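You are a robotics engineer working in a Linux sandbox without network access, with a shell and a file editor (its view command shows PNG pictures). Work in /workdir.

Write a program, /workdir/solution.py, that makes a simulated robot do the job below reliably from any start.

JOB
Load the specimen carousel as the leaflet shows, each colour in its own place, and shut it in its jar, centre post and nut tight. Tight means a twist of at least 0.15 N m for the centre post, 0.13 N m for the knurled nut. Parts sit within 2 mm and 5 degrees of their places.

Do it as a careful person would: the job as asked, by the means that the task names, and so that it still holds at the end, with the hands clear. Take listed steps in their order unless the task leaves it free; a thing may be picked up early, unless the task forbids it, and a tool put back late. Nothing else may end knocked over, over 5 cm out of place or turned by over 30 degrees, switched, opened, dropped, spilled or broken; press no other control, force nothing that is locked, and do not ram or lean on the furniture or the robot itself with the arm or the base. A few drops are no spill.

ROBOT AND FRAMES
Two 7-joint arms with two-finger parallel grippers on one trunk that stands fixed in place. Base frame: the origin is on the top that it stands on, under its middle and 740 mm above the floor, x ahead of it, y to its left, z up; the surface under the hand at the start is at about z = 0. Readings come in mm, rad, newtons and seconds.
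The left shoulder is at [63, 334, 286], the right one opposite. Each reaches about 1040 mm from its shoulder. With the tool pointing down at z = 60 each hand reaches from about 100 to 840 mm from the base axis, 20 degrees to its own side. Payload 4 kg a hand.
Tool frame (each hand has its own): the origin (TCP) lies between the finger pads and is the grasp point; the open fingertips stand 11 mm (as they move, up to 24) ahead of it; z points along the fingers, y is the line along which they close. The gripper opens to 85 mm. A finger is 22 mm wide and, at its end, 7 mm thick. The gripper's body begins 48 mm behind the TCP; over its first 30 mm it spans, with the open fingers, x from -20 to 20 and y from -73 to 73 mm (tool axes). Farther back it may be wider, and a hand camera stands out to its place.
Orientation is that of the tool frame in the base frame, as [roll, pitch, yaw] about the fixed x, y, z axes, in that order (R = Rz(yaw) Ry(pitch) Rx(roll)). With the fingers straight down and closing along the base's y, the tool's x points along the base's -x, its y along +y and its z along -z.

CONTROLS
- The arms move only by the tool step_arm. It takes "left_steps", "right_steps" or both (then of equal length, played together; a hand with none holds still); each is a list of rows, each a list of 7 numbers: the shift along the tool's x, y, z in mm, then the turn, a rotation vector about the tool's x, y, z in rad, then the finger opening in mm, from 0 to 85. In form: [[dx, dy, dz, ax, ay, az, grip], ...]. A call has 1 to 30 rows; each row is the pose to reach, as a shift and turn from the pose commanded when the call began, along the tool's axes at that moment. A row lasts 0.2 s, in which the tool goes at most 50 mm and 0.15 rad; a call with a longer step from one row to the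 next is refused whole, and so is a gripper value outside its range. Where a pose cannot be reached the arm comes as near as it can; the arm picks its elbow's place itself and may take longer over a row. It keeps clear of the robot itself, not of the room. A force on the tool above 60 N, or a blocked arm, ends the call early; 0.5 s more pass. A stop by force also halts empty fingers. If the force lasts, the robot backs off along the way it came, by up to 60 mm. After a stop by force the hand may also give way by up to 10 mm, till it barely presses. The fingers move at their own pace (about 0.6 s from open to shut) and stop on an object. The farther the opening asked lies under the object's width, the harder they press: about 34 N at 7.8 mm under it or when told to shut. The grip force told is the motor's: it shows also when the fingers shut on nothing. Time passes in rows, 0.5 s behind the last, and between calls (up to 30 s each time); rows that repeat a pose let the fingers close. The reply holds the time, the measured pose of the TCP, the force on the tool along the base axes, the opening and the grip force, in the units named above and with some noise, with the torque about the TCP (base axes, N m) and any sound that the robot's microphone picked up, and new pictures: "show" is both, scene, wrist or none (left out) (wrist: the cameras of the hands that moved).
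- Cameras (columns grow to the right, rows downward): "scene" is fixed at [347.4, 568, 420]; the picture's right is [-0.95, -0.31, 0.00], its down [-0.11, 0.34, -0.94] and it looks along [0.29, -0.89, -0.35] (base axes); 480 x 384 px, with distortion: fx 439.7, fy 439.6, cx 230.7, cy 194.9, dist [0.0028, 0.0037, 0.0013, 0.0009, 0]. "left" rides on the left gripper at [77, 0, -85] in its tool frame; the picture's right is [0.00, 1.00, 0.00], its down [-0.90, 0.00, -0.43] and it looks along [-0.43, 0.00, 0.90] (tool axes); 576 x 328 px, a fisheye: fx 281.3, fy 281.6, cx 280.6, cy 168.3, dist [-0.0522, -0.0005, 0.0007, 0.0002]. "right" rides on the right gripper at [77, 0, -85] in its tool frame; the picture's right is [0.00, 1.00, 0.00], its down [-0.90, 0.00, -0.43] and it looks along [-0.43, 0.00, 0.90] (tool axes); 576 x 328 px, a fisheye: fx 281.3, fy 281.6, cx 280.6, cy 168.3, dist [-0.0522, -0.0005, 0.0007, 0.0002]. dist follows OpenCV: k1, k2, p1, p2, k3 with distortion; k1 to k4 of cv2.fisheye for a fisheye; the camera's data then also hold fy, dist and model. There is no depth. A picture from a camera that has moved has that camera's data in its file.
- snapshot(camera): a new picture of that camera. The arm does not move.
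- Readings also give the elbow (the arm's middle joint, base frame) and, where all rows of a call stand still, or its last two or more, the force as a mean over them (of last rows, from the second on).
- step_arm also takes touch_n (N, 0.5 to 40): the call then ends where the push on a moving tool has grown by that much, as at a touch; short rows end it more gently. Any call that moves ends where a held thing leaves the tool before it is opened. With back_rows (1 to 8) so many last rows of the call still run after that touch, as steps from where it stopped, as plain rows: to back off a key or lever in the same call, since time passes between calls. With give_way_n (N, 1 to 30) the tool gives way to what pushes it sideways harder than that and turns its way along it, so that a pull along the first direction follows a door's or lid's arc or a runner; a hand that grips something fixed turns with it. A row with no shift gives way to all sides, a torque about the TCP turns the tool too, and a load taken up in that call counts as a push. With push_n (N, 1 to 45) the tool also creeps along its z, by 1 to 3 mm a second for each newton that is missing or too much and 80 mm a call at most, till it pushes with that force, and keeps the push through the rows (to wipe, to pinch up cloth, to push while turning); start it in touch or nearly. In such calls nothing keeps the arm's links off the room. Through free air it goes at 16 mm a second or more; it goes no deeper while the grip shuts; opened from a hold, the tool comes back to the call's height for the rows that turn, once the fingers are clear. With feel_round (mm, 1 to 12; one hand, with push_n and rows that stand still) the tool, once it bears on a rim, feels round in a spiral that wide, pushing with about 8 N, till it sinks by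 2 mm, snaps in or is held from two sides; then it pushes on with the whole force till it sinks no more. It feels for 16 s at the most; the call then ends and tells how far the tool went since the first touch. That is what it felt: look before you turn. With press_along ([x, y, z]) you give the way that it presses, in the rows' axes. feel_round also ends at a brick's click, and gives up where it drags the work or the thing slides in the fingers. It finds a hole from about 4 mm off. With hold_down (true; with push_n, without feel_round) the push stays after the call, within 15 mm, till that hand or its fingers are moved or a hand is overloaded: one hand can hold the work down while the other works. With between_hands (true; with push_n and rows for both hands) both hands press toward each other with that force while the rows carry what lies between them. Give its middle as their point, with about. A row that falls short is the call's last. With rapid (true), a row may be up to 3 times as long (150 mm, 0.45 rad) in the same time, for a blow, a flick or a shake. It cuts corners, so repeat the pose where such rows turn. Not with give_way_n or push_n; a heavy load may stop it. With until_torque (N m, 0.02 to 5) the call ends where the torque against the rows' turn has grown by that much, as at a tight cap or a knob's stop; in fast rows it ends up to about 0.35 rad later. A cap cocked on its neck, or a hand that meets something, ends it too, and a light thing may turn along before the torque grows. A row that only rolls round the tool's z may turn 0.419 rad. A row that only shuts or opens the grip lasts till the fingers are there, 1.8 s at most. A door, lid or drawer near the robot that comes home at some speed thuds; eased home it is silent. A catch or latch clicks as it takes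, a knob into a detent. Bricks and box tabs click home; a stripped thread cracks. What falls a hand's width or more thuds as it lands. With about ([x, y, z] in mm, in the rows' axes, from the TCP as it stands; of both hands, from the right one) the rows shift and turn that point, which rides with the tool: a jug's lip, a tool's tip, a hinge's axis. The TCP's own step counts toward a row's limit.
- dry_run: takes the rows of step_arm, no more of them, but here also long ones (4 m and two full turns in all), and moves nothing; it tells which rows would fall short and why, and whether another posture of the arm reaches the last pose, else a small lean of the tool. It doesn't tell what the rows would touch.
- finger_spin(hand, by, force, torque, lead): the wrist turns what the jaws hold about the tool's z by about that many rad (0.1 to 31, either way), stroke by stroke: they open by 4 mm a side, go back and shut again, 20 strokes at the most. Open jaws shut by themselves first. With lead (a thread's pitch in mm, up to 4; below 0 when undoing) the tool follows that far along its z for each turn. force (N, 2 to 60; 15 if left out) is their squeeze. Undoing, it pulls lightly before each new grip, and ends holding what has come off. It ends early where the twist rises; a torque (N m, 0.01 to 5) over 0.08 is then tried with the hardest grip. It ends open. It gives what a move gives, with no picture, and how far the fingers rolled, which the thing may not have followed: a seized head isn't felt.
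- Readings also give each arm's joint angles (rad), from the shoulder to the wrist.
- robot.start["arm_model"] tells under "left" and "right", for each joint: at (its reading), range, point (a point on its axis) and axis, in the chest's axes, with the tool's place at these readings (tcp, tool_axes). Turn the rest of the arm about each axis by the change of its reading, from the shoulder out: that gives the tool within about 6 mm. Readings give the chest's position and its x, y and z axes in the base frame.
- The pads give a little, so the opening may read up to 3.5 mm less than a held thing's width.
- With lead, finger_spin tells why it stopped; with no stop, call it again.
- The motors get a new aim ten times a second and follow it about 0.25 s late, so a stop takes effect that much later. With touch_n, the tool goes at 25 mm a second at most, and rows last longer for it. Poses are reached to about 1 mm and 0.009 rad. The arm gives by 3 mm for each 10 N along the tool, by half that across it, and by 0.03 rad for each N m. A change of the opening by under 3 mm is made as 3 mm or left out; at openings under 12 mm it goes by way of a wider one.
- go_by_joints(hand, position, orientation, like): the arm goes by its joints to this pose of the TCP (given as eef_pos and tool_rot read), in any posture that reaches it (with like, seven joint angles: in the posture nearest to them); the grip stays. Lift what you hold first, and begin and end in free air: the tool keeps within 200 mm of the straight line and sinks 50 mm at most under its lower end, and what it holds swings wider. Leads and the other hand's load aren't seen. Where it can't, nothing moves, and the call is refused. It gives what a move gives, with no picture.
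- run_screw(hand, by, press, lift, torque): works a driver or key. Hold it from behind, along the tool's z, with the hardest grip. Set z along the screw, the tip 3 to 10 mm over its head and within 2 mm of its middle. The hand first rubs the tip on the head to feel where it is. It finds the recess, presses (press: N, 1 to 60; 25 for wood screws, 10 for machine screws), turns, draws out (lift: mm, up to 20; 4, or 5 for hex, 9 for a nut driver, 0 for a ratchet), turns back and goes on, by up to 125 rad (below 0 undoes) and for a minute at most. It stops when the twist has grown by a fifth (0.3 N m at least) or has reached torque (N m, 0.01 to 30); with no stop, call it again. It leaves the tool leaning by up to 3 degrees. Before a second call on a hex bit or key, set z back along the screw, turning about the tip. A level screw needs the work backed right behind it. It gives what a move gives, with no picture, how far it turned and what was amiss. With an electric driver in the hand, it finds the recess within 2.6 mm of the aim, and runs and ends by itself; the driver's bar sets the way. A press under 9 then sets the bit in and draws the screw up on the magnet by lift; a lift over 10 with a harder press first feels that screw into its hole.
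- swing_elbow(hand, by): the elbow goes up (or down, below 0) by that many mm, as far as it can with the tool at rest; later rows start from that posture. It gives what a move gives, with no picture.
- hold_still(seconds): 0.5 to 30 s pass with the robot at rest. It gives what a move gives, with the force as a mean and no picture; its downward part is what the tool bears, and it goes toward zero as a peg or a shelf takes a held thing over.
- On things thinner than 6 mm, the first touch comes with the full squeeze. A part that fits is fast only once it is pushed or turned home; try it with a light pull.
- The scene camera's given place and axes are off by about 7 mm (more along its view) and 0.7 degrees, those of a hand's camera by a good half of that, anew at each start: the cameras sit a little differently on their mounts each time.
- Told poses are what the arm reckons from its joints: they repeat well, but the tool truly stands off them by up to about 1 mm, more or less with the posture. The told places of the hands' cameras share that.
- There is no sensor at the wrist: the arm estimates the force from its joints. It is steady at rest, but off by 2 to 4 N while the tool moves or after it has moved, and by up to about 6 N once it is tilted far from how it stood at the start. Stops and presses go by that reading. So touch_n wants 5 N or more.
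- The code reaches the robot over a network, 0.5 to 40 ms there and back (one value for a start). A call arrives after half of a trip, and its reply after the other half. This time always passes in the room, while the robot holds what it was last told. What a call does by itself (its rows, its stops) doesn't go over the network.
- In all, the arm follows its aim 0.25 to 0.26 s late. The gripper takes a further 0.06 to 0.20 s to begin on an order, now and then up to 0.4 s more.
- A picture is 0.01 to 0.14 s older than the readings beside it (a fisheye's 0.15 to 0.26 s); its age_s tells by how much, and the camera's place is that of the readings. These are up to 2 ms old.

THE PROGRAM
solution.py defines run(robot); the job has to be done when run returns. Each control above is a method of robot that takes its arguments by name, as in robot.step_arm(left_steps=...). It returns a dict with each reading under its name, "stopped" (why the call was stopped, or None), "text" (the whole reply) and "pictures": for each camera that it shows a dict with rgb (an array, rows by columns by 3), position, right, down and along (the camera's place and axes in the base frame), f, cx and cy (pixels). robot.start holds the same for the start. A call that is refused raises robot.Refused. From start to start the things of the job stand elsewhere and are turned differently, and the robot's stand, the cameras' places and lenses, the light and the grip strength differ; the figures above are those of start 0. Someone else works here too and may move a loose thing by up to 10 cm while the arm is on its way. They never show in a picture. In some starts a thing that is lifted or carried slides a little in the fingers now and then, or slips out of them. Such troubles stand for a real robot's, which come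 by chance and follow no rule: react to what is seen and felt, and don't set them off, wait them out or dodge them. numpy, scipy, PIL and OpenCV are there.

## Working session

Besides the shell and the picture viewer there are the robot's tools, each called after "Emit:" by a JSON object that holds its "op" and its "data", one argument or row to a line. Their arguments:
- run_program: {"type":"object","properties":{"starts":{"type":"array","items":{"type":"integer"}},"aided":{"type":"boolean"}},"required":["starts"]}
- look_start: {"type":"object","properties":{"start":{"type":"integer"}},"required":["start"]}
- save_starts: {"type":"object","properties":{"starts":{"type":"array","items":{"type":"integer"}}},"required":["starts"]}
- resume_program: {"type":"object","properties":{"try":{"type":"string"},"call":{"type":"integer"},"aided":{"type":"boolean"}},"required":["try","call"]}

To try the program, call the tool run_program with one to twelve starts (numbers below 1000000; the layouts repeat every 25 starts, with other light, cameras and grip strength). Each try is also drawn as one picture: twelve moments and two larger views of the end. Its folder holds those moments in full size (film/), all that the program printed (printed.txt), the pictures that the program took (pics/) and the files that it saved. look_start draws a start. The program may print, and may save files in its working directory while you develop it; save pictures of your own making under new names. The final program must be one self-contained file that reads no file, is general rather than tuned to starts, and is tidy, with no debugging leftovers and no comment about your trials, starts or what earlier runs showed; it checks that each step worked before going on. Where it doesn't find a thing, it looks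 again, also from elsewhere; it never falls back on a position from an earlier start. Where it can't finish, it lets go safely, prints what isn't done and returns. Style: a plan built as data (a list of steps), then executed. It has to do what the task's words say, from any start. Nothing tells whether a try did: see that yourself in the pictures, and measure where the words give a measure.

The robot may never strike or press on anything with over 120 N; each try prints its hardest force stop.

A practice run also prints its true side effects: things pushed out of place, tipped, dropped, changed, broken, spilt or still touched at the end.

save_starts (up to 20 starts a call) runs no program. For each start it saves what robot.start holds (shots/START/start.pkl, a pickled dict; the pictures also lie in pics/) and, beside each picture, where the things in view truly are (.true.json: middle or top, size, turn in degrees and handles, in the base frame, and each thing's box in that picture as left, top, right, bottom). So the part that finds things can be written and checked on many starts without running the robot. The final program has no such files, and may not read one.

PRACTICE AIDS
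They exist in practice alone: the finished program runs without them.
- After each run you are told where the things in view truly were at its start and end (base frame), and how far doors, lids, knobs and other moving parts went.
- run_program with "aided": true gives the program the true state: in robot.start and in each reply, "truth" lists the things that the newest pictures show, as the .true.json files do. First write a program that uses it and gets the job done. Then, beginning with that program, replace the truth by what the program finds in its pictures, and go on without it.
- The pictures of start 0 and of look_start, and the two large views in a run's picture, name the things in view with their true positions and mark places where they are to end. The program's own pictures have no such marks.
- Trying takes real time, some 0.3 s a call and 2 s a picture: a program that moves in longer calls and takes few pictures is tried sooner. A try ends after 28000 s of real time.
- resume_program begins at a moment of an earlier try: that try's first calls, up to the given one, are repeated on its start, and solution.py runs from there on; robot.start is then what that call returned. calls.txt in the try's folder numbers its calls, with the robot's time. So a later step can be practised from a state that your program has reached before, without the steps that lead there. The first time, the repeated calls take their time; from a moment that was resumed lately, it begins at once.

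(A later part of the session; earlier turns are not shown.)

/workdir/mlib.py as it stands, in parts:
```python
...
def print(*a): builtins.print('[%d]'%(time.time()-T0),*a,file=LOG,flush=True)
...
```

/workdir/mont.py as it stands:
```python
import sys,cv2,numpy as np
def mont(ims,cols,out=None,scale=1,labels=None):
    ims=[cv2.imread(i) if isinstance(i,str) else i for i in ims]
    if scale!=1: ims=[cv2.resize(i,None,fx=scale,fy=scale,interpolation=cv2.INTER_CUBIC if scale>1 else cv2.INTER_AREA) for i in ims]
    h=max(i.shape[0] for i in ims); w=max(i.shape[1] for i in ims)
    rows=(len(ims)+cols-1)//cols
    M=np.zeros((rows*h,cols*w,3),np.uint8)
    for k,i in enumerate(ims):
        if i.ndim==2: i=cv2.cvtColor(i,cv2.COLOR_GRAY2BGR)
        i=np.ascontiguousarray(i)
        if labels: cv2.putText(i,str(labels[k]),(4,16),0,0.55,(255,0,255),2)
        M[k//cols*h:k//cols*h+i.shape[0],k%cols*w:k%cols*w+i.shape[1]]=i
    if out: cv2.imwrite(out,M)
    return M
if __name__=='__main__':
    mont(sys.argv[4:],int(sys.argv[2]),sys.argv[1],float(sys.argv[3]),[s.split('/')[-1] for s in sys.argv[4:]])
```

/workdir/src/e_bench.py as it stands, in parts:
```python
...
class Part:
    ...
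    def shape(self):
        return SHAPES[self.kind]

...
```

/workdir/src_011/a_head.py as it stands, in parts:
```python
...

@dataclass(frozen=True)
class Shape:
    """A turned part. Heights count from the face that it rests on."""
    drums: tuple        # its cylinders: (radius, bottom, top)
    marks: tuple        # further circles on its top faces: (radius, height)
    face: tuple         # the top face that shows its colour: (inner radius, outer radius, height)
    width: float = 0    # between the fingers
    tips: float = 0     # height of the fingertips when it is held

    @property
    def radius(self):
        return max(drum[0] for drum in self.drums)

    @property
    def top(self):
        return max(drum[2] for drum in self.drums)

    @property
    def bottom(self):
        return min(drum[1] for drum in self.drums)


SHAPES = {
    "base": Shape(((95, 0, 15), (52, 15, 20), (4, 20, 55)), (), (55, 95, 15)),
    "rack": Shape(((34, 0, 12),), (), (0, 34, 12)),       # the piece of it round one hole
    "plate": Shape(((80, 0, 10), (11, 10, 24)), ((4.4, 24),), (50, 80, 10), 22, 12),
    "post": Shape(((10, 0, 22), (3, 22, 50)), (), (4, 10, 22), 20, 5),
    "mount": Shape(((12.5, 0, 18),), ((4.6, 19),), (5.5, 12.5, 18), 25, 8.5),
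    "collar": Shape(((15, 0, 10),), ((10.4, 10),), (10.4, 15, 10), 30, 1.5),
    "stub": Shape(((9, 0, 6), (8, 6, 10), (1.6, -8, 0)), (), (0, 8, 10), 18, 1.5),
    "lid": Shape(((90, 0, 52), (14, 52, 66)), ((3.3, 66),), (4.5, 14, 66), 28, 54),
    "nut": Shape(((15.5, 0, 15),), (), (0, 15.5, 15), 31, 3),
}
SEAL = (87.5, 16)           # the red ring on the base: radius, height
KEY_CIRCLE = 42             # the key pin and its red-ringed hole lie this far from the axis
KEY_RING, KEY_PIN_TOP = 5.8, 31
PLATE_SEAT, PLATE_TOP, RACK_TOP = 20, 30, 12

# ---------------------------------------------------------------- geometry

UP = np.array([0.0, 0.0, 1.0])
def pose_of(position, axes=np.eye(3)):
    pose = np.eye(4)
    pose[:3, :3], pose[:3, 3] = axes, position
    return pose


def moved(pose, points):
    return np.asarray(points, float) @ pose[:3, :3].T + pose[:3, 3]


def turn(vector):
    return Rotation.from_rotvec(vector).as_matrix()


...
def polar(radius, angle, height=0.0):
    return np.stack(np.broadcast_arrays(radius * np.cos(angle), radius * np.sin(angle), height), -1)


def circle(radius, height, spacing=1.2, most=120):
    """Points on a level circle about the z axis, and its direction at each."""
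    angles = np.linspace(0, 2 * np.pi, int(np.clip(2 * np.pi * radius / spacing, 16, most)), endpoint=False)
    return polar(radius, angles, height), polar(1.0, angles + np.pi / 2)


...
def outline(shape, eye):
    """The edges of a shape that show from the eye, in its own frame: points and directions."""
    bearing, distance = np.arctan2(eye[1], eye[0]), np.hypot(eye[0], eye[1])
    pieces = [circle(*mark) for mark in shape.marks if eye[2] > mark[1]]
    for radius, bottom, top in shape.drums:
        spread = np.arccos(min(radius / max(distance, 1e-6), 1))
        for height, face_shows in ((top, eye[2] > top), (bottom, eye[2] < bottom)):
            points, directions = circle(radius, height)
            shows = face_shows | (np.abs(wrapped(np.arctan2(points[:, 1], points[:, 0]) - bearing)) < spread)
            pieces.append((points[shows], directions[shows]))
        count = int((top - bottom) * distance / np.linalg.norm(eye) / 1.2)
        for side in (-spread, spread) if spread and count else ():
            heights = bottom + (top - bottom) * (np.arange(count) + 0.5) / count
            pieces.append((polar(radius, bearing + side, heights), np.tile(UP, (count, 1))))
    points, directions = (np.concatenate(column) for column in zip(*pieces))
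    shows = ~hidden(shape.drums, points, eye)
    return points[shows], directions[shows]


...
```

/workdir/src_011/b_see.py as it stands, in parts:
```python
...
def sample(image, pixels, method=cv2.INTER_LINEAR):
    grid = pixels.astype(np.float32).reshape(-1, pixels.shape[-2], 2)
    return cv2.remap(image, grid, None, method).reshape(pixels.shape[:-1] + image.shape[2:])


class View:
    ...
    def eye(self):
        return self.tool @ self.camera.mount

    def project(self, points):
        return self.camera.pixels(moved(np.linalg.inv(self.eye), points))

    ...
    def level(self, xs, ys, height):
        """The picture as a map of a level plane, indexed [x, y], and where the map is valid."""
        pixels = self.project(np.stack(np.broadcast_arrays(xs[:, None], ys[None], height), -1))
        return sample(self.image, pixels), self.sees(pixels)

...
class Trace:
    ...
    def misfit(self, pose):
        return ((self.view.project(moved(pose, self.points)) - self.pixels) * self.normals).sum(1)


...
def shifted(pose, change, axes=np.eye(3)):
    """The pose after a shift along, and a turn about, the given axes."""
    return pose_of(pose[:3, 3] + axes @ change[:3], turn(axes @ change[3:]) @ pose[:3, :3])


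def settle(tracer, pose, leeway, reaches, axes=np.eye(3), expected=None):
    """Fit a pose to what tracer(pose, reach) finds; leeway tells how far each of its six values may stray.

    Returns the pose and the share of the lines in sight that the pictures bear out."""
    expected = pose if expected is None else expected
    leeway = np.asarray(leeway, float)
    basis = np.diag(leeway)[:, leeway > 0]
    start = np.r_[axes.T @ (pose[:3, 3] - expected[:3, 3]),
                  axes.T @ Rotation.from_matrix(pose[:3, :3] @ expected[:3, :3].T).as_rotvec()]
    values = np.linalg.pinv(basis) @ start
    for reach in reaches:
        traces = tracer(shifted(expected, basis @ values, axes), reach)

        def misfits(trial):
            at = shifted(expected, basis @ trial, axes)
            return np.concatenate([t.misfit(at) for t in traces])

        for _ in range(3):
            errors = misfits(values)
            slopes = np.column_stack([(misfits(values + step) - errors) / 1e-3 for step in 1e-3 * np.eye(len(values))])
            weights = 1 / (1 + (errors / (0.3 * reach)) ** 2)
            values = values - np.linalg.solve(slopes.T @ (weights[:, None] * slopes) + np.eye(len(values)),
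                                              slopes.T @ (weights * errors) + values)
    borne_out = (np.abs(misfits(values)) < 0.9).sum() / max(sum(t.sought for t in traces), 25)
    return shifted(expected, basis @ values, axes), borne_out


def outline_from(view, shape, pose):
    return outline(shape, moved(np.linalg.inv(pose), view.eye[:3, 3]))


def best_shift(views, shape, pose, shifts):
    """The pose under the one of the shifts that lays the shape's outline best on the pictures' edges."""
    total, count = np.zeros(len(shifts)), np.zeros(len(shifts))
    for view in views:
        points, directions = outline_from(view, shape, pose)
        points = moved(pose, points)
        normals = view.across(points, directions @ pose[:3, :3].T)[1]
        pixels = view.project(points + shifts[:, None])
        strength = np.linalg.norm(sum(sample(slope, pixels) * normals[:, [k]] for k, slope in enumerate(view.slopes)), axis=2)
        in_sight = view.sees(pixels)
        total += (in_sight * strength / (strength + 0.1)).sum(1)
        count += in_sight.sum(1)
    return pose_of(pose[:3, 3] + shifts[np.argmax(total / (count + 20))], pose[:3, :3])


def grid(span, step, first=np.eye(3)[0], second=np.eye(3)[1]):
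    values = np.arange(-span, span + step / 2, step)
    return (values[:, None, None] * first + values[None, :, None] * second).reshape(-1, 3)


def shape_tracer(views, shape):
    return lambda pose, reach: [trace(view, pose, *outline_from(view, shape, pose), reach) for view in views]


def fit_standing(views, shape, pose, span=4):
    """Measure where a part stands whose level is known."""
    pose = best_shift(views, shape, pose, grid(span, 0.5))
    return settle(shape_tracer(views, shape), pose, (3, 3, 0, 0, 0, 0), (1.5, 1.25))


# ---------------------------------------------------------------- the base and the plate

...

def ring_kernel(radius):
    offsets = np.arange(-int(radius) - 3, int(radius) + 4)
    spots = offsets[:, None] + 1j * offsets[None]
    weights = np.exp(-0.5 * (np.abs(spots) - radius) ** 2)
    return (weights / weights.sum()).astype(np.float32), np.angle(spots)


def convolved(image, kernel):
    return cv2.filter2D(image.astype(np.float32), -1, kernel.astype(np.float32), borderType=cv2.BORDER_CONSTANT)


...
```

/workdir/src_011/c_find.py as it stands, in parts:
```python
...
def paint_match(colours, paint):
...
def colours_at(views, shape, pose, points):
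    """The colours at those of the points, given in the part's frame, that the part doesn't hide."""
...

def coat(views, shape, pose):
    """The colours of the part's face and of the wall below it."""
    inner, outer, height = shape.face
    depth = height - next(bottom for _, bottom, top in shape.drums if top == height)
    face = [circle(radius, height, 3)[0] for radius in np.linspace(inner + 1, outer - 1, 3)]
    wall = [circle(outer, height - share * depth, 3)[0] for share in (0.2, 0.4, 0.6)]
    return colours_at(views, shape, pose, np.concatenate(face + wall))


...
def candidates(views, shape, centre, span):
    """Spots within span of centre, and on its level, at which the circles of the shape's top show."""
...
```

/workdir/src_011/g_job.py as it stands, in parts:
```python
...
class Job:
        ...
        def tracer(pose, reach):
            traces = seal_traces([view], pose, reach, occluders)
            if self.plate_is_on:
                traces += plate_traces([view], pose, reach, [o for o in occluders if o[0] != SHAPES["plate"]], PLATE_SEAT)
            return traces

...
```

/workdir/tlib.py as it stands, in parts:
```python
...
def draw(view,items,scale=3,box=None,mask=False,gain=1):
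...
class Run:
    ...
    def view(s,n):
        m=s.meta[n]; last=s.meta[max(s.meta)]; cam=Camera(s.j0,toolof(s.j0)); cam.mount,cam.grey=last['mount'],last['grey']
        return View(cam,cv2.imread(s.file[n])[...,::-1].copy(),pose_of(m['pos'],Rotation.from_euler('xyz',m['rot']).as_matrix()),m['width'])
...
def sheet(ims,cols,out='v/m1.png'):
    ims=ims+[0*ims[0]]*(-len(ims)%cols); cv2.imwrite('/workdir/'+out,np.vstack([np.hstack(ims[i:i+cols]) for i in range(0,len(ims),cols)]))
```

```bash
cd /workdir && python3 - <<'EOF'
p='src/a_head.py'; s=open(p).read()
a=s.index('@dataclass(frozen=True)'); b=s.index('# ---------------------------------------------------------------- geometry')
s=s[:a]+'''@dataclass(frozen=True)
class Shape:
    """A turned part. Heights count from the face that it stands on."""
    drums: tuple            # its cylinders, the widest first: (radius, bottom, top)
    marks: tuple            # further circles on its top faces or, at height 0, its underside: (radius, height)
    face: tuple             # the top face that shows its colour: (inner radius, outer radius, height)
    width: float = 0        # between the fingers
    tips: float = 0         # height of the fingertips when it is held
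    rests: tuple = (0,)     # the leans, in degrees from upright, at which it comes to rest on a flat top
    core: tuple = (0, 0)    # half the sides of a rectangle that takes the place of the axis

    @property
    def radius(self):
        return self.drums[0][0] + np.hypot(*self.core)

    @property
    def middle(self):
        return sum(self.drums[0][1:]) / 2

    @property
    def top(self):
        return max(drum[2] for drum in self.drums)

    def radial(self, points):
        """How far points, given in the part's own frame, lie from its axis."""
        return np.linalg.norm(np.maximum(np.abs(points[..., :2]) - self.core, 0), axis=-1)


SHAPES = {
    "base": Shape(((95, 0, 15), (52, 15, 20), (4, 20, 55)), (), (55, 95, 15)),
    "rack": Shape(((2, 0, 12),), (), (0, 2, 12), core=(118, 43)),
    "plate": Shape(((80, 0, 10), (11, 10, 24)), ((4.4, 24),), (50, 80, 10), 22, 12),
    "post": Shape(((9.8, 0, 21.9), (2.8, 21.9, 49.4)), (), (4, 9.8, 21.9), 19.8, 5, (0, 90)),
    "mount": Shape(((12.45, 0, 17.7),), ((4.6, 19),), (5.5, 12.45, 17.7), 25, 8.5, (0, 90, 180)),
    "collar": Shape(((15, 0, 10),), ((10.4, 10), (12.8, 0)), (10.4, 15, 10), 30, 1.5, (0, 90, 180)),
    "stub": Shape(((9.2, 0, 4.7), (8.05, 4.7, 8.8), (1.6, -8, 0)), (), (0, 8.05, 8.8), 18, 1.5, (47, 97, 180)),
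    "lid": Shape(((90, 0, 52), (14, 52, 66)), ((3.3, 66),), (4.5, 14, 66), 28, 54),
    "nut": Shape(((16, 0, 14.3),), ((3, 0),), (0, 16, 14.3), 32, 3, (0, 90, 180)),
}
SEAL = (87.5, 16)           # the red ring on the base: radius, height
KEY_CIRCLE = 42             # the key pin and its red-ringed hole lie this far from the axis
KEY_RING, KEY_PIN_TOP = 5.8, 31
PLATE_SEAT, PLATE_TOP, RACK_TOP = 20, 30, 12

'''+s[b:]
s=s.replace('''def circle(radius, height, spacing=1.2, most=120):''','''def is_upright(pose):
    return pose[2, 2] > 0.98


def lean_of(pose, heading):
    """How far a part's top leans away from the heading."""
    return np.arctan2(-pose[:3, 2] @ polar(1, heading), pose[2, 2])


def heading_of(pose):
    """The heading from which a part's top leans straight away."""
    return np.arctan2(-pose[1, 2], -pose[0, 2])


def clearance(shape, pose):
    """The height of a part's middle over the top that it rests on."""
    if is_upright(pose):
        return shape.middle
    return max(radius * np.hypot(*pose[:2, 2]) - (height - shape.middle) * pose[2, 2]
               for radius, *heights in shape.drums for height in heights)


def resting(shape, spot, lean=0.0, heading=0.0):
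    """The pose of a part that rests on the spot, with its middle over it."""
    pose = pose_of(spot, turn(heading * UP) @ turn([0, -lean, 0]))
    return pose_of(spot + clearance(shape, pose) * UP - shape.middle * pose[:3, 2], pose[:3, :3])


def spot_under(shape, pose):
    return moved(pose, shape.middle * UP) - clearance(shape, pose) * UP


def circle(radius, height, spacing=1.2, most=120):''')
s=s.replace("for mark in shape.marks if eye[2] > mark[1]]","for mark in shape.marks if (eye[2] > mark[1]) == (mark[1] > 0)]")
open(p,'w').write(s)
EOF
cat > t7.py <<'EOF'
from tlib import *
import dataclasses
# radius of the upside-down collar's bore
R=Run('012_start17'); sh=SHAPES['collar']
for n in (74,76,77,70):
    v=R.view(n); c=v.eye[:3,3]*(1,1,0)
    for spot in candidates([v],dataclasses.replace(sh,marks=()),np.array([720,-380,0.]),70)[:3]:
        p,q=fit_standing([v],dataclasses.replace(sh,marks=()),pose_of(spot),2)
        if q<.7: continue
        rs=np.arange(8,18,.2); b=np.arctan2(*(v.eye[:3,3]-p[:3,3])[1::-1])
        prof=[np.median(sample(v.image,v.project(moved(p,polar(r,b+np.linspace(-1,1,30)+np.pi,10.)))).sum(1)) for r in rs]
        g=np.gradient(prof); print(n,p[:3,3],round(q,2),'edges',[(round(rs[i],1),round(g[i],2)) for i in range(1,len(rs)-1) if abs(g[i])>.04 and abs(g[i])>=max(abs(g[i-1]),abs(g[i+1]))])
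EOF
python3 t7.py
```

```text
74 [ 694.61 -399.45    0.  ] 0.95 edges [(np.float64(9.2), np.float32(-0.18)), (np.float64(13.2), np.float32(0.31)), (np.float64(15.2), np.float32(-0.21))]
74 [ 717.67 -373.04    0.  ] 0.85 edges [(np.float64(8.4), np.float32(0.17)), (np.float64(9.0), np.float32(0.19)), (np.float64(11.0), np.float32(-0.31)), (np.float64(13.2), np.float32(0.4)), (np.float64(15.2), np.float32(-0.38))]
76 [ 694.77 -399.84    0.  ] 0.96 edges [(np.float64(9.2), np.float32(-0.17)), (np.float64(11.2), np.float32(0.04)), (np.float64(12.4), np.float32(0.23)), (np.float64(13.2), np.float32(0.23)), (np.float64(15.6), np.float32(-0.19))]
76 [ 717.94 -373.26    0.  ] 0.96 edges [(np.float64(8.6), np.float32(0.12)), (np.float64(10.0), np.float32(-0.07)), (np.float64(13.4), np.float32(0.24)), (np.float64(15.0), np.float32(-0.23))]
77 [ 694.4  -399.59    0.  ] 0.92 edges [(np.float64(8.8), np.float32(-0.23)), (np.float64(13.0), np.float32(0.26)), (np.float64(13.4), np.float32(0.26)), (np.float64(15.4), np.float32(-0.4))]
77 [ 717.51 -373.07    0.  ] 0.96 edges [(np.float64(9.4), np.float32(-0.1)), (np.float64(10.2), np.float32(-0.09)), (np.float64(11.4), np.float32(0.05)), (np.float64(12.6), np.float32(0.18)), (np.float64(13.2), np.float32(0.24)), (np.float64(15.4), np.float32(-0.19))]
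70 [ 717.42 -372.94    0.  ] 0.91 edges [(np.float64(10.0), np.float32(-0.33)), (np.float64(11.4), np.float32(-0.08)), (np.float64(11.8), np.float32(0.13)), (np.float64(13.2), np.float32(0.33)), (np.float64(15.0), np.float32(-0.26)), (np.float64(15.4), np.float32(-0.25))]
70 [ 694.73 -398.92    0.  ] 0.9 edges [(np.float64(9.8), np.float32(0.07)), (np.float64(10.4), np.float32(0.05)), (np.float64(11.2), np.float32(0.07)), (np.float64(13.4), np.float32(0.14))]
```

```bash
cd /workdir && python3 - <<'EOF'
p='src/a_head.py'; s=open(p).read()
s=s.replace("(12.8, 0))","(13, 0))"); open(p,'w').write(s)
p='src/b_see.py'; s=open(p).read()
a=s.index('def settle('); b=s.index('def outline_from')
s=s[:a]+'''def settle(tracer, pose, leeway, reaches, axes=np.eye(3)):
    """Fit a pose to what tracer(pose, reach) finds; leeway tells how far each of its six values may stray.

    Returns the pose and the share of the lines in sight that the pictures bear out."""
    basis = np.diag(leeway)[:, np.array(leeway) > 0]
    values = np.zeros(basis.shape[1])

    def misfits(trial):
        at = shifted(pose, basis @ trial, axes)
        return np.concatenate([t.misfit(at) for t in traces])

    for reach in reaches:
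        traces = tracer(shifted(pose, basis @ values, axes), reach)
        for _ in range(3):
            errors = misfits(values)
            slopes = np.column_stack([(misfits(values + step) - errors) / 1e-3 for step in 1e-3 * np.eye(len(values))])
            weights = 1 / (1 + (errors / (0.3 * reach)) ** 2)
            values = values - np.linalg.solve(slopes.T @ (weights[:, None] * slopes) + np.eye(len(values)),
                                              slopes.T @ (weights * errors) + values)
    borne_out = (np.abs(misfits(values)) < 0.9).sum() / max(sum(t.sought for t in traces), 25)
    return shifted(pose, basis @ values, axes), borne_out


'''+s[b:]
s=s.replace('''    """The pose under the one of the shifts that lays the shape's outline best on the pictures' edges."""''','''    """The pose under the one of the shifts that lays the shape's outline best on the pictures' edges, and its score."""''')
s=s.replace('''    return pose_of(pose[:3, 3] + shifts[np.argmax(total / (count + 20))], pose[:3, :3])''','''    scores = total / (count + 20)
    return pose_of(pose[:3, 3] + shifts[scores.argmax()], pose[:3, :3]), scores.max()''')
a=s.index('def fit_standing'); b=s.index('# ---------------------------------------------------------------- the base and the plate')
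s=s[:a]+'''def fit_resting(views, shape, pose, span):
    """Measure where a part rests whose level is known and, if it lies on its side, which way it points."""
    pose = best_shift(views, shape, pose, grid(span, 0.5))[0]
    if abs(pose[2, 2]) > 0.98:
        return settle(shape_tracer(views, shape), pose, (3, 3, 0, 0, 0, 0), (1.5, 1.25))
    return settle(shape_tracer(views, shape), pose, (3, 3, 0, 0, 0.03, 0.3), (2, 1.5, 1.25), turn(heading_of(pose) * UP))


'''+s[b:]
s=s.replace('''def ring_kernel(radius):
    offsets = np.arange(-int(radius) - 3, int(radius) + 4)
    spots = offsets[:, None] + 1j * offsets[None]
    weights = np.exp(-0.5 * (np.abs(spots) - radius) ** 2)''','''def ring_kernel(radius, blur=1.0):
    offsets = np.arange(-int(radius + 3 * blur), int(radius + 3 * blur) + 1)
    spots = offsets[:, None] + 1j * offsets[None]
    weights = np.exp(-0.5 * ((np.abs(spots) - radius) / blur) ** 2)''')
open(p,'w').write(s)

p='src/c_find.py'; s=open(p).read()
a=s.index('def coat(')
s=s[:a]+'''def coat_match(views, shape, paint, pose):
    """How well the part's face and the wall below it, or else its underside, show its paint."""
    inner, outer, height = shape.face
    depth = height - next(bottom for _, bottom, top in shape.drums if top == height)
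    rings = [(radius, height) for radius in np.linspace(inner + 1, outer - 1, 3)]
    rings += [(outer, height - share * depth) for share in (0.2, 0.4, 0.6)]
    if pose[2, 2] < -0.9:
        rings, paint = [(outer - 1, 0)], "white" if shape is SHAPES["stub"] else paint
    return paint_match(colours_at(views, shape, pose, np.concatenate([circle(*ring, 3)[0] for ring in rings])), paint)


def ground_match(views, shape, pose):
    """How much the surface round a standing part looks like one that it may stand on."""
    around = colours_at(views, shape, pose, circle(shape.radius + 6, 0, 2)[0])
    if len(around) < 8:
        return 0
    return paint_match(np.tile(np.median(around, axis=0), (8, 1)), "bench" if pose[2, 3] < 5 else "grey")


def circle_map(view, xs, ys, radius, height, blur):
    """For each spot of a level plane, how much of a circle about it runs along edges, and how much is in sight."""
    image, valid = view.level(xs, ys, height)
    image = cv2.GaussianBlur(image, (0, 0), 0.8)
    slope = cv2.Sobel(image, -1, 0, 1, scale=1 / 8) + 1j * cv2.Sobel(image, -1, 1, 0, scale=1 / 8)
    lie = (slope ** 2).sum(2) / ((np.abs(slope) ** 2).sum(2) + 0.015 ** 2) * valid
    weights, angles = ring_kernel(radius, blur)
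    return (convolved(lie.real, weights * np.cos(2 * angles)) + convolved(lie.imag, weights * np.sin(2 * angles)),
            convolved(valid, weights))


def candidates(views, rings, centre, span, blur=1.0):
    """Spots within span of centre, and on its level, over which the (radius, height) rings show, each with a score."""
    reach = int(span + rings[0][0] + 4)
    xs, ys = (np.arange(-reach, reach + 1) + c for c in centre[:2])
    maps = [circle_map(view, xs, ys, radius, centre[2] + height, blur) for view in views for radius, height in rings]
    score = sum(m[0] for m in maps) / (sum(m[1] for m in maps) + 0.2 * len(rings))
    peaks = np.argwhere((score == maximum_filter(score, 9)) & (score > 0.2 / blur))
    found = [(score[i, j], np.array([xs[i], ys[j], centre[2]])) for i, j in peaks]
    return [(score, spot) for score, spot in found if np.abs(spot - centre).max() <= span]


def best_first(pairs):
    return sorted(pairs, key=lambda pair: -pair[0])


def sightings(views, shape, paint, spots):
    """The poses at these spots that suit a standing part of this shape and paint, each with its merit."""
    found = []
    for spot in spots:
        pose = pose_of(spot)
        if len(found) < 12 and coat_match(views, shape, paint, pose) > 0.3 and ground_match(views, shape, pose) > 0.3:
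            pose, share = fit_resting(views, shape, pose, 2)
            found.append((share * coat_match(views, shape, paint, pose) * ground_match(views, shape, pose), pose))
    return found


def fallen_sightings(views, shape, paint, spot, span):
    """The poses in which a part may have come to rest near the spot, each with its merit."""
    found = []
    for lean in np.radians(shape.rests):
        headings = np.radians(np.arange(0, 360, 15)) if abs(np.sin(lean)) > 0.1 else [0]
        guesses = [best_shift(views, shape, resting(shape, spot, lean, heading), grid(span, 1)) for heading in headings]
        for _, guess in best_first((score * coat_match(views, shape, paint, pose), pose) for pose, score in guesses)[:2]:
            pose, share = fit_resting(views, shape, guess, 0.5)
            score = best_shift(views, shape, pose, np.zeros((1, 3)))[1]
            found.append((share * coat_match(views, shape, paint, pose), pose, share, score))
    return found
'''
open(p,'w').write(s)
EOF
cat > t8.py <<'EOF'
from tlib import *
import sys
def level_at(things,spot,margin):
    return max([0]+[pose[2,3]+top for shape,pose in things for r,_,top in shape.drums if shape.radial(moved(np.linalg.inv(pose),spot))<r+margin])
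def rack_of(R):
    m=R.meta[min(k for k in R.meta if R.meta[k]['rack'])]; H=np.array([h[:2,3] for h in m['rack']]); c=H.mean(0); vt=np.linalg.svd(H-c)[2]
    return pose_of([*c,0],turn(np.arctan2(vt[0,1],vt[0,0])*UP))
if __name__=='__main__':
  out={}
  for s in map(int,sys.argv[1:]):
    R=Run(f'012_start{s}'); fallen=[]; ims=[]; rack=rack_of(R)
    for n in [n for n in R.pics if 'drop' in R.meta[n]]:
        m=R.meta[n]; name,at=m['drop']; kind,paint,_,_=m['parts'][name]; sh=SHAPES[kind]; V=[R.view(n-1),R.view(n)]
        things=[(SHAPES['base'],m['base']),(SHAPES['rack'],rack)]+[(SHAPES[k],p) for k,_,p,_ in m['parts'].values() if p is not None]+fallen
        t0=time.time(); C=[]
        for L in (0,12,30):
            for sc,spot in candidates(V,[(0.85*sh.radius,min(sh.radius,sh.top)*.8)],np.r_[at[:2],L],170,2.0):
                if level_at(things,spot,-3)-2<L<level_at(things,spot,3)+2 and abs(level_at(things,spot,-3)-L)<2 or abs(level_at(things,spot,3)-L)<2: C.append((sc,spot))
        C=best_first(C)[:12]; F=[]
        for k,(sc,spot) in enumerate(C):
            f=best_first(fallen_sightings(V,sh,paint,spot,4)); F.append((f[0][0],k,sc,f))
        F=best_first(F); q,k,sc,f=F[0]; p=f[0][1]
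        print(s,name,'rank',k,'%.2f'%sc,spot_under(sh,p).round(),' | '.join('%d:%.2f(%.2f %.2f)'%(np.degrees(np.arccos(np.clip(x[1][2,2],-1,1))),x[0],x[2],x[3]) for x in f[:4]),' next',[(round(float(x[0]),2),x[1],spot_under(sh,x[3][0][1]).round().tolist()) for x in F[1:2]],'%.0fs'%(time.time()-t0),flush=True)
        fallen.append((Shape(((sh.radius+2,0,15),),(),(0,0,0)),pose_of(spot_under(sh,p)))); out[s,n]=p
        ims+=[draw(v,[(sh,p)],4,(None,None,24)) for v in V]
    sheet(ims,6,f'v/f{s}.png')
    pickle.dump(out,open(f'/tmp/fallen{s}.pkl','wb'))
EOF
(python3 t8.py 13 15 17 > /tmp/a.txt 2>&1 &  python3 t8.py 14 16 > /tmp/b.txt 2>&1; wait); cat /tmp/a.txt /tmp/b.txt
```

```text
13 yellow stub rank 0 0.70 [ 570. -268.    0.] 180:0.69(0.69 0.62) | 96:0.00(0.38 0.43) | 95:0.00(0.36 0.44) | 47:0.00(0.52 0.55)  next [(0.42, 9, [555.0, -403.0, 30.0])] 4s
13 black stub rank 0 0.67 [ 459. -203.    0.] 180:0.87(0.87 0.61) | 97:0.43(0.43 0.38) | 96:0.00(0.35 0.39) | 46:0.00(0.53 0.54)  next [(0.76, 2, [371.0, -406.0, -0.0])] 4s
13 orange stub rank 6 0.34 [ 384. -110.   -0.] 100:0.80(0.80 0.54) | 100:0.77(0.77 0.54) | 47:0.52(0.52 0.43) | 47:0.51(0.51 0.42)  next [(0.52, 0, [498.0, -89.0, 0.0])] 4s
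13 blue stub rank 0 0.59 [ 471. -300.   -0.] 47:0.66(0.66 0.46) | 47:0.60(0.60 0.46) | 97:0.44(0.44 0.32) | 96:0.39(0.39 0.32)  next [(0.4, 3, [597.0, -384.0, 30.0])] 4s
13 white stub rank 7 0.24 [ 459. -196.   -0.] 97:0.53(0.53 0.37) | 97:0.48(0.48 0.38) | 46:0.42(0.42 0.47) | 46:0.39(0.39 0.46)  next [(0.49, 2, [494.0, -80.0, 0.0])] 4s
13 red stub rank 5 0.39 [ 601. -204.   -0.] 97:0.71(0.71 0.51) | 97:0.59(0.59 0.50) | 180:0.07(0.53 0.42) | 47:0.00(0.38 0.41)  next [(0.68, 1, [489.0, -82.0, 0.0])] 4s
13 teal stub rank 0 0.73 [ 568. -277.    0.] 180:0.77(0.77 0.61) | 96:0.00(0.42 0.48) | 97:0.00(0.45 0.52) | 46:0.00(0.44 0.65)  next [(0.66, 2, [488.0, -70.0, 0.0])] 4s
13 pink stub rank 0 0.65 [ 563. -203.    0.] 180:0.83(0.83 0.49) | 97:0.00(0.40 0.39) | 97:0.00(0.38 0.38) | 46:0.00(0.42 0.45)  next [(0.35, 7, [559.0, -345.0, 30.0])] 4s
13 green stub rank 6 0.42 [ 562. -177.    0.] 180:0.62(0.62 0.51) | 97:0.00(0.44 0.44) | 97:0.00(0.40 0.43) | 46:0.00(0.34 0.41)  next [(0.57, 1, [561.0, -172.0, 12.0])] 4s
13 purple stub rank 2 0.41 [ 558. -157.    0.] 180:0.62(0.80 0.46) | 97:0.00(0.70 0.44) | 46:0.00(0.52 0.35) | 46:0.00(0.47 0.36)  next [(0.55, 4, [623.0, -339.0, 30.0])] 4s
15 yellow stub rank 1 0.44 [ 539. -164.    0.] 46:0.44(0.44 0.41) | 96:0.44(0.44 0.36) | 96:0.43(0.43 0.37) | 47:0.38(0.38 0.43)  next [(0.34, 3, [537.0, -311.0, 30.0])] 4s
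15 black stub rank 2 0.33 [453. -19.  12.] 94:0.66(0.66 0.48) | 47:0.47(0.47 0.42) | 97:0.45(0.45 0.39) | 47:0.40(0.40 0.41)  next [(0.52, 1, [452.0, -16.0, -0.0])] 4s
15 orange stub rank 0 0.65 [384.  72.   0.] 180:0.75(0.75 0.48) | 96:0.00(0.40 0.37) | 47:0.00(0.52 0.46) | 46:0.00(0.48 0.47)  next [(0.55, 2, [441.0, -47.0, 0.0])] 3s
15 blue stub rank 0 0.70 [ 450. -243.    0.] 180:0.71(0.71 0.59) | 96:0.00(0.38 0.38) | 47:0.00(0.45 0.51) | 47:0.00(0.42 0.51)  next [(0.42, 5, [563.0, -362.0, 30.0])] 4s
15 red stub rank 0 0.72 [432. -29.   0.] 180:0.69(0.69 0.56) | 97:0.00(0.48 0.45) | 97:0.00(0.43 0.43) | 46:0.00(0.82 0.67)  next [(0.56, 1, [514.0, -199.0, 0.0])] 4s
15 teal stub rank 1 0.70 [ 514. -199.    0.] 180:0.77(0.77 0.56) | 97:0.00(0.45 0.41) | 97:0.00(0.40 0.42) | 46:0.00(0.49 0.53)  next [(0.48, 3, [478.0, -123.0, 0.0])] 3s
15 pink stub rank 1 0.70 [ 459. -156.    0.] 180:0.66(0.66 0.60) | 97:0.00(0.32 0.42) | 96:0.00(0.32 0.43) | 47:0.00(0.42 0.54)  next [(0.38, 3, [529.0, -312.0, 30.0])] 4s
15 green stub rank 1 0.70 [ 537. -144.    0.] 180:0.73(0.73 0.62) | 96:0.00(0.40 0.41) | 96:0.00(0.36 0.41) | 46:0.00(0.54 0.55)  next [(0.22, 10, [448.0, -237.0, 0.0])] 4s
15 purple stub rank 1 0.73 [ 517. -215.    0.] 180:0.75(0.75 0.56) | 96:0.00(0.31 0.38) | 96:0.00(0.35 0.42) | 46:0.00(0.51 0.54)  next [(0.63, 3, [474.0, -182.0, -0.0])] 3s
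17 centre post rank 8 0.30 [ 769. -442.    0.] 89:0.93(0.93 0.51) | 91:0.79(0.79 0.48) | 0:0.43(0.43 0.33)  next [(0.59, 7, [766.0, -437.0, 0.0])] 2s
17 black mount rank 0 0.55 [ 749. -406.    0.] 0:0.82(0.82 0.62) | 180:0.82(0.82 0.58) | 89:0.49(0.49 0.43) | 88:0.44(0.44 0.41)  next [(0.24, 10, [601.0, -447.0, 30.0])] 2s
17 red mount rank 4 0.43 [ 712. -283.    0.] 89:0.88(0.88 0.60) | 90:0.81(0.81 0.58) | 180:0.38(0.38 0.49) | 0:0.36(0.36 0.43)  next [(0.03, 8, [619.0, -340.0, 30.0])] 2s
17 green mount rank 3 0.35 [ 764. -440.    0.] 88:0.00(0.53 0.41) | 90:0.00(0.48 0.42) | 0:0.00(0.52 0.42) | 180:0.00(0.49 0.43)  next [(0.0, 9, [820.0, -219.0, -0.0])] 2s
17 black mount's collar rank 0 0.71 [ 677. -235.    0.] 180:0.82(0.82 0.60) | 0:0.65(0.65 0.55) | 89:0.50(0.50 0.47) | 89:0.46(0.46 0.46)  next [(0.28, 5, [777.0, -417.0, -0.0])] 2s
17 red mount's collar rank 0 0.72 [ 718. -373.    0.] 180:0.87(0.87 0.59) | 0:0.77(0.77 0.58) | 90:0.43(0.43 0.40) | 89:0.39(0.39 0.40)  next [(0.04, 10, [579.0, -442.0, 30.0])] 2s
17 green mount's collar rank 0 0.70 [ 694. -400.    0.] 180:0.88(0.88 0.57) | 0:0.75(0.75 0.58) | 89:0.52(0.52 0.43) | 91:0.49(0.49 0.43)  next [(0.2, 4, [558.0, -479.0, -0.0])] 2s
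17 knurled nut rank 0 0.54 [ 605. -312.   30.] 0:0.69(0.69 0.57) | 180:0.60(0.60 0.51) | 89:0.34(0.34 0.39) | 90:0.33(0.33 0.39)  next [(0.64, 5, [445.0, -480.0, 0.0])] 2s
14 yellow stub rank 1 0.64 [ 586. -219.    0.] 46:0.66(0.66 0.52) | 46:0.65(0.65 0.52) | 97:0.36(0.36 0.38) | 96:0.35(0.35 0.37)  next [(0.46, 9, [688.0, -223.0, -0.0])] 4s
14 black stub rank 0 0.73 [429.   5.   0.] 96:0.60(0.63 0.50) | 46:0.42(0.44 0.44) | 46:0.41(0.42 0.45) | 96:0.25(0.62 0.50)  next [(0.6, 1, [515.0, -160.0, 0.0])] 4s
14 orange stub rank 1 0.63 [ 516. -161.    0.] 180:0.71(0.71 0.54) | 96:0.00(0.56 0.47) | 97:0.00(0.44 0.45) | 46:0.00(0.43 0.50)  next [(0.47, 0, [400.0, 32.0, 12.0])] 4s
14 blue stub rank 2 0.62 [448. -99.   0.] 180:0.77(0.77 0.49) | 96:0.00(0.44 0.32) | 97:0.00(0.29 0.27) | 46:0.00(0.55 0.47)  next [(0.02, 9, [576.0, -79.0, 12.0])] 4s
14 white stub rank 7 0.30 [ 450. -105.    0.] 96:0.65(0.65 0.27) | 47:0.56(0.56 0.34) | 47:0.52(0.52 0.37) | 96:0.51(0.51 0.31)  next [(0.64, 0, [487.0, -159.0, -0.0])] 4s
14 red stub rank 1 0.64 [575. -47.   0.] 180:0.66(0.66 0.48) | 96:0.00(0.30 0.32) | 47:0.00(0.47 0.46) | 47:0.00(0.46 0.47)  next [(0.34, 5, [484.0, -162.0, 0.0])] 4s
14 teal stub rank 2 0.50 [ 485. -159.    0.] 180:0.39(0.39 0.32) | 97:0.00(0.38 0.30) | 97:0.00(0.37 0.31) | 45:0.00(0.68 0.38)  next [(0.3, 5, [563.0, -284.0, 30.0])] 4s
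14 pink stub rank 1 0.63 [457. -47.  12.] 44:0.78(0.78 0.54) | 44:0.76(0.76 0.54) | 97:0.42(0.42 0.37) | 97:0.35(0.35 0.38)  next [(0.51, 3, [458.0, -43.0, -0.0])] 4s
14 green stub rank 3 0.39 [ 570. -116.   -0.] 97:0.64(0.64 0.49) | 46:0.52(0.52 0.47) | 98:0.51(0.51 0.47) | 46:0.48(0.48 0.47)  next [(0.64, 8, [570.0, -116.0, -0.0])] 4s
14 purple stub rank 1 0.57 [ 529. -125.   12.] 45:0.80(0.80 0.45) | 45:0.78(0.78 0.45) | 96:0.42(0.42 0.32) | 96:0.40(0.40 0.34)  next [(0.53, 2, [529.0, -121.0, -0.0])] 3s
16 centre post rank 5 0.38 [ 689. -217.    0.] 0:0.81(0.81 0.55) | 89:0.42(0.42 0.32) | 90:0.34(0.42 0.31)  next [(0.5, 9, [689.0, -212.0, 0.0])] 2s
16 black mount rank 0 0.32 [ 728. -265.   -0.] 90:0.59(0.59 0.42) | 90:0.53(0.53 0.42) | 180:0.47(0.47 0.31) | 0:0.43(0.43 0.31)  next [(0.55, 1, [663.0, -266.0, -0.0])] 2s
16 red mount rank 2 0.54 [ 701. -315.    0.] 89:0.84(0.84 0.57) | 89:0.75(0.75 0.57) | 0:0.39(0.39 0.40) | 180:0.36(0.36 0.44)  next [(0.0, 8, [614.0, -313.0, 30.0])] 2s
16 green mount rank 0 0.63 [ 643. -390.   30.] 0:0.82(0.82 0.63) | 180:0.69(0.69 0.63) | 90:0.37(0.37 0.47) | 88:0.34(0.34 0.47)  next [(0.0, 11, [502.0, -556.0, -0.0])] 2s
16 black mount's collar rank 0 0.83 [ 748. -315.    0.] 0:0.95(0.95 0.65) | 180:0.49(0.49 0.54) | 91:0.40(0.40 0.42) | 91:0.39(0.39 0.42)  next [(0.17, 11, [630.0, -291.0, 30.0])] 2s
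16 red mount's collar rank 0 0.83 [ 767. -368.    0.] 0:0.96(0.96 0.66) | 180:0.46(0.46 0.55) | 90:0.41(0.41 0.34) | 90:0.33(0.34 0.42)  next [(0.49, 2, [681.0, -203.0, 0.0])] 2s
16 green mount's collar rank 10 0.17 [ 742. -370.    0.] 89:0.52(0.52 0.39) | 89:0.48(0.48 0.38) | 0:0.28(0.28 0.33) | 180:0.00(0.36 0.34)  next [(0.01, 1, [865.0, -265.0, 0.0])] 2s
16 knurled nut rank 0 0.53 [ 636. -331.   30.] 0:0.72(0.72 0.67) | 180:0.63(0.63 0.60) | 89:0.38(0.38 0.40) | 91:0.37(0.37 0.40)  next [(0.45, 1, [613.0, -484.0, 0.0])] 2s
```

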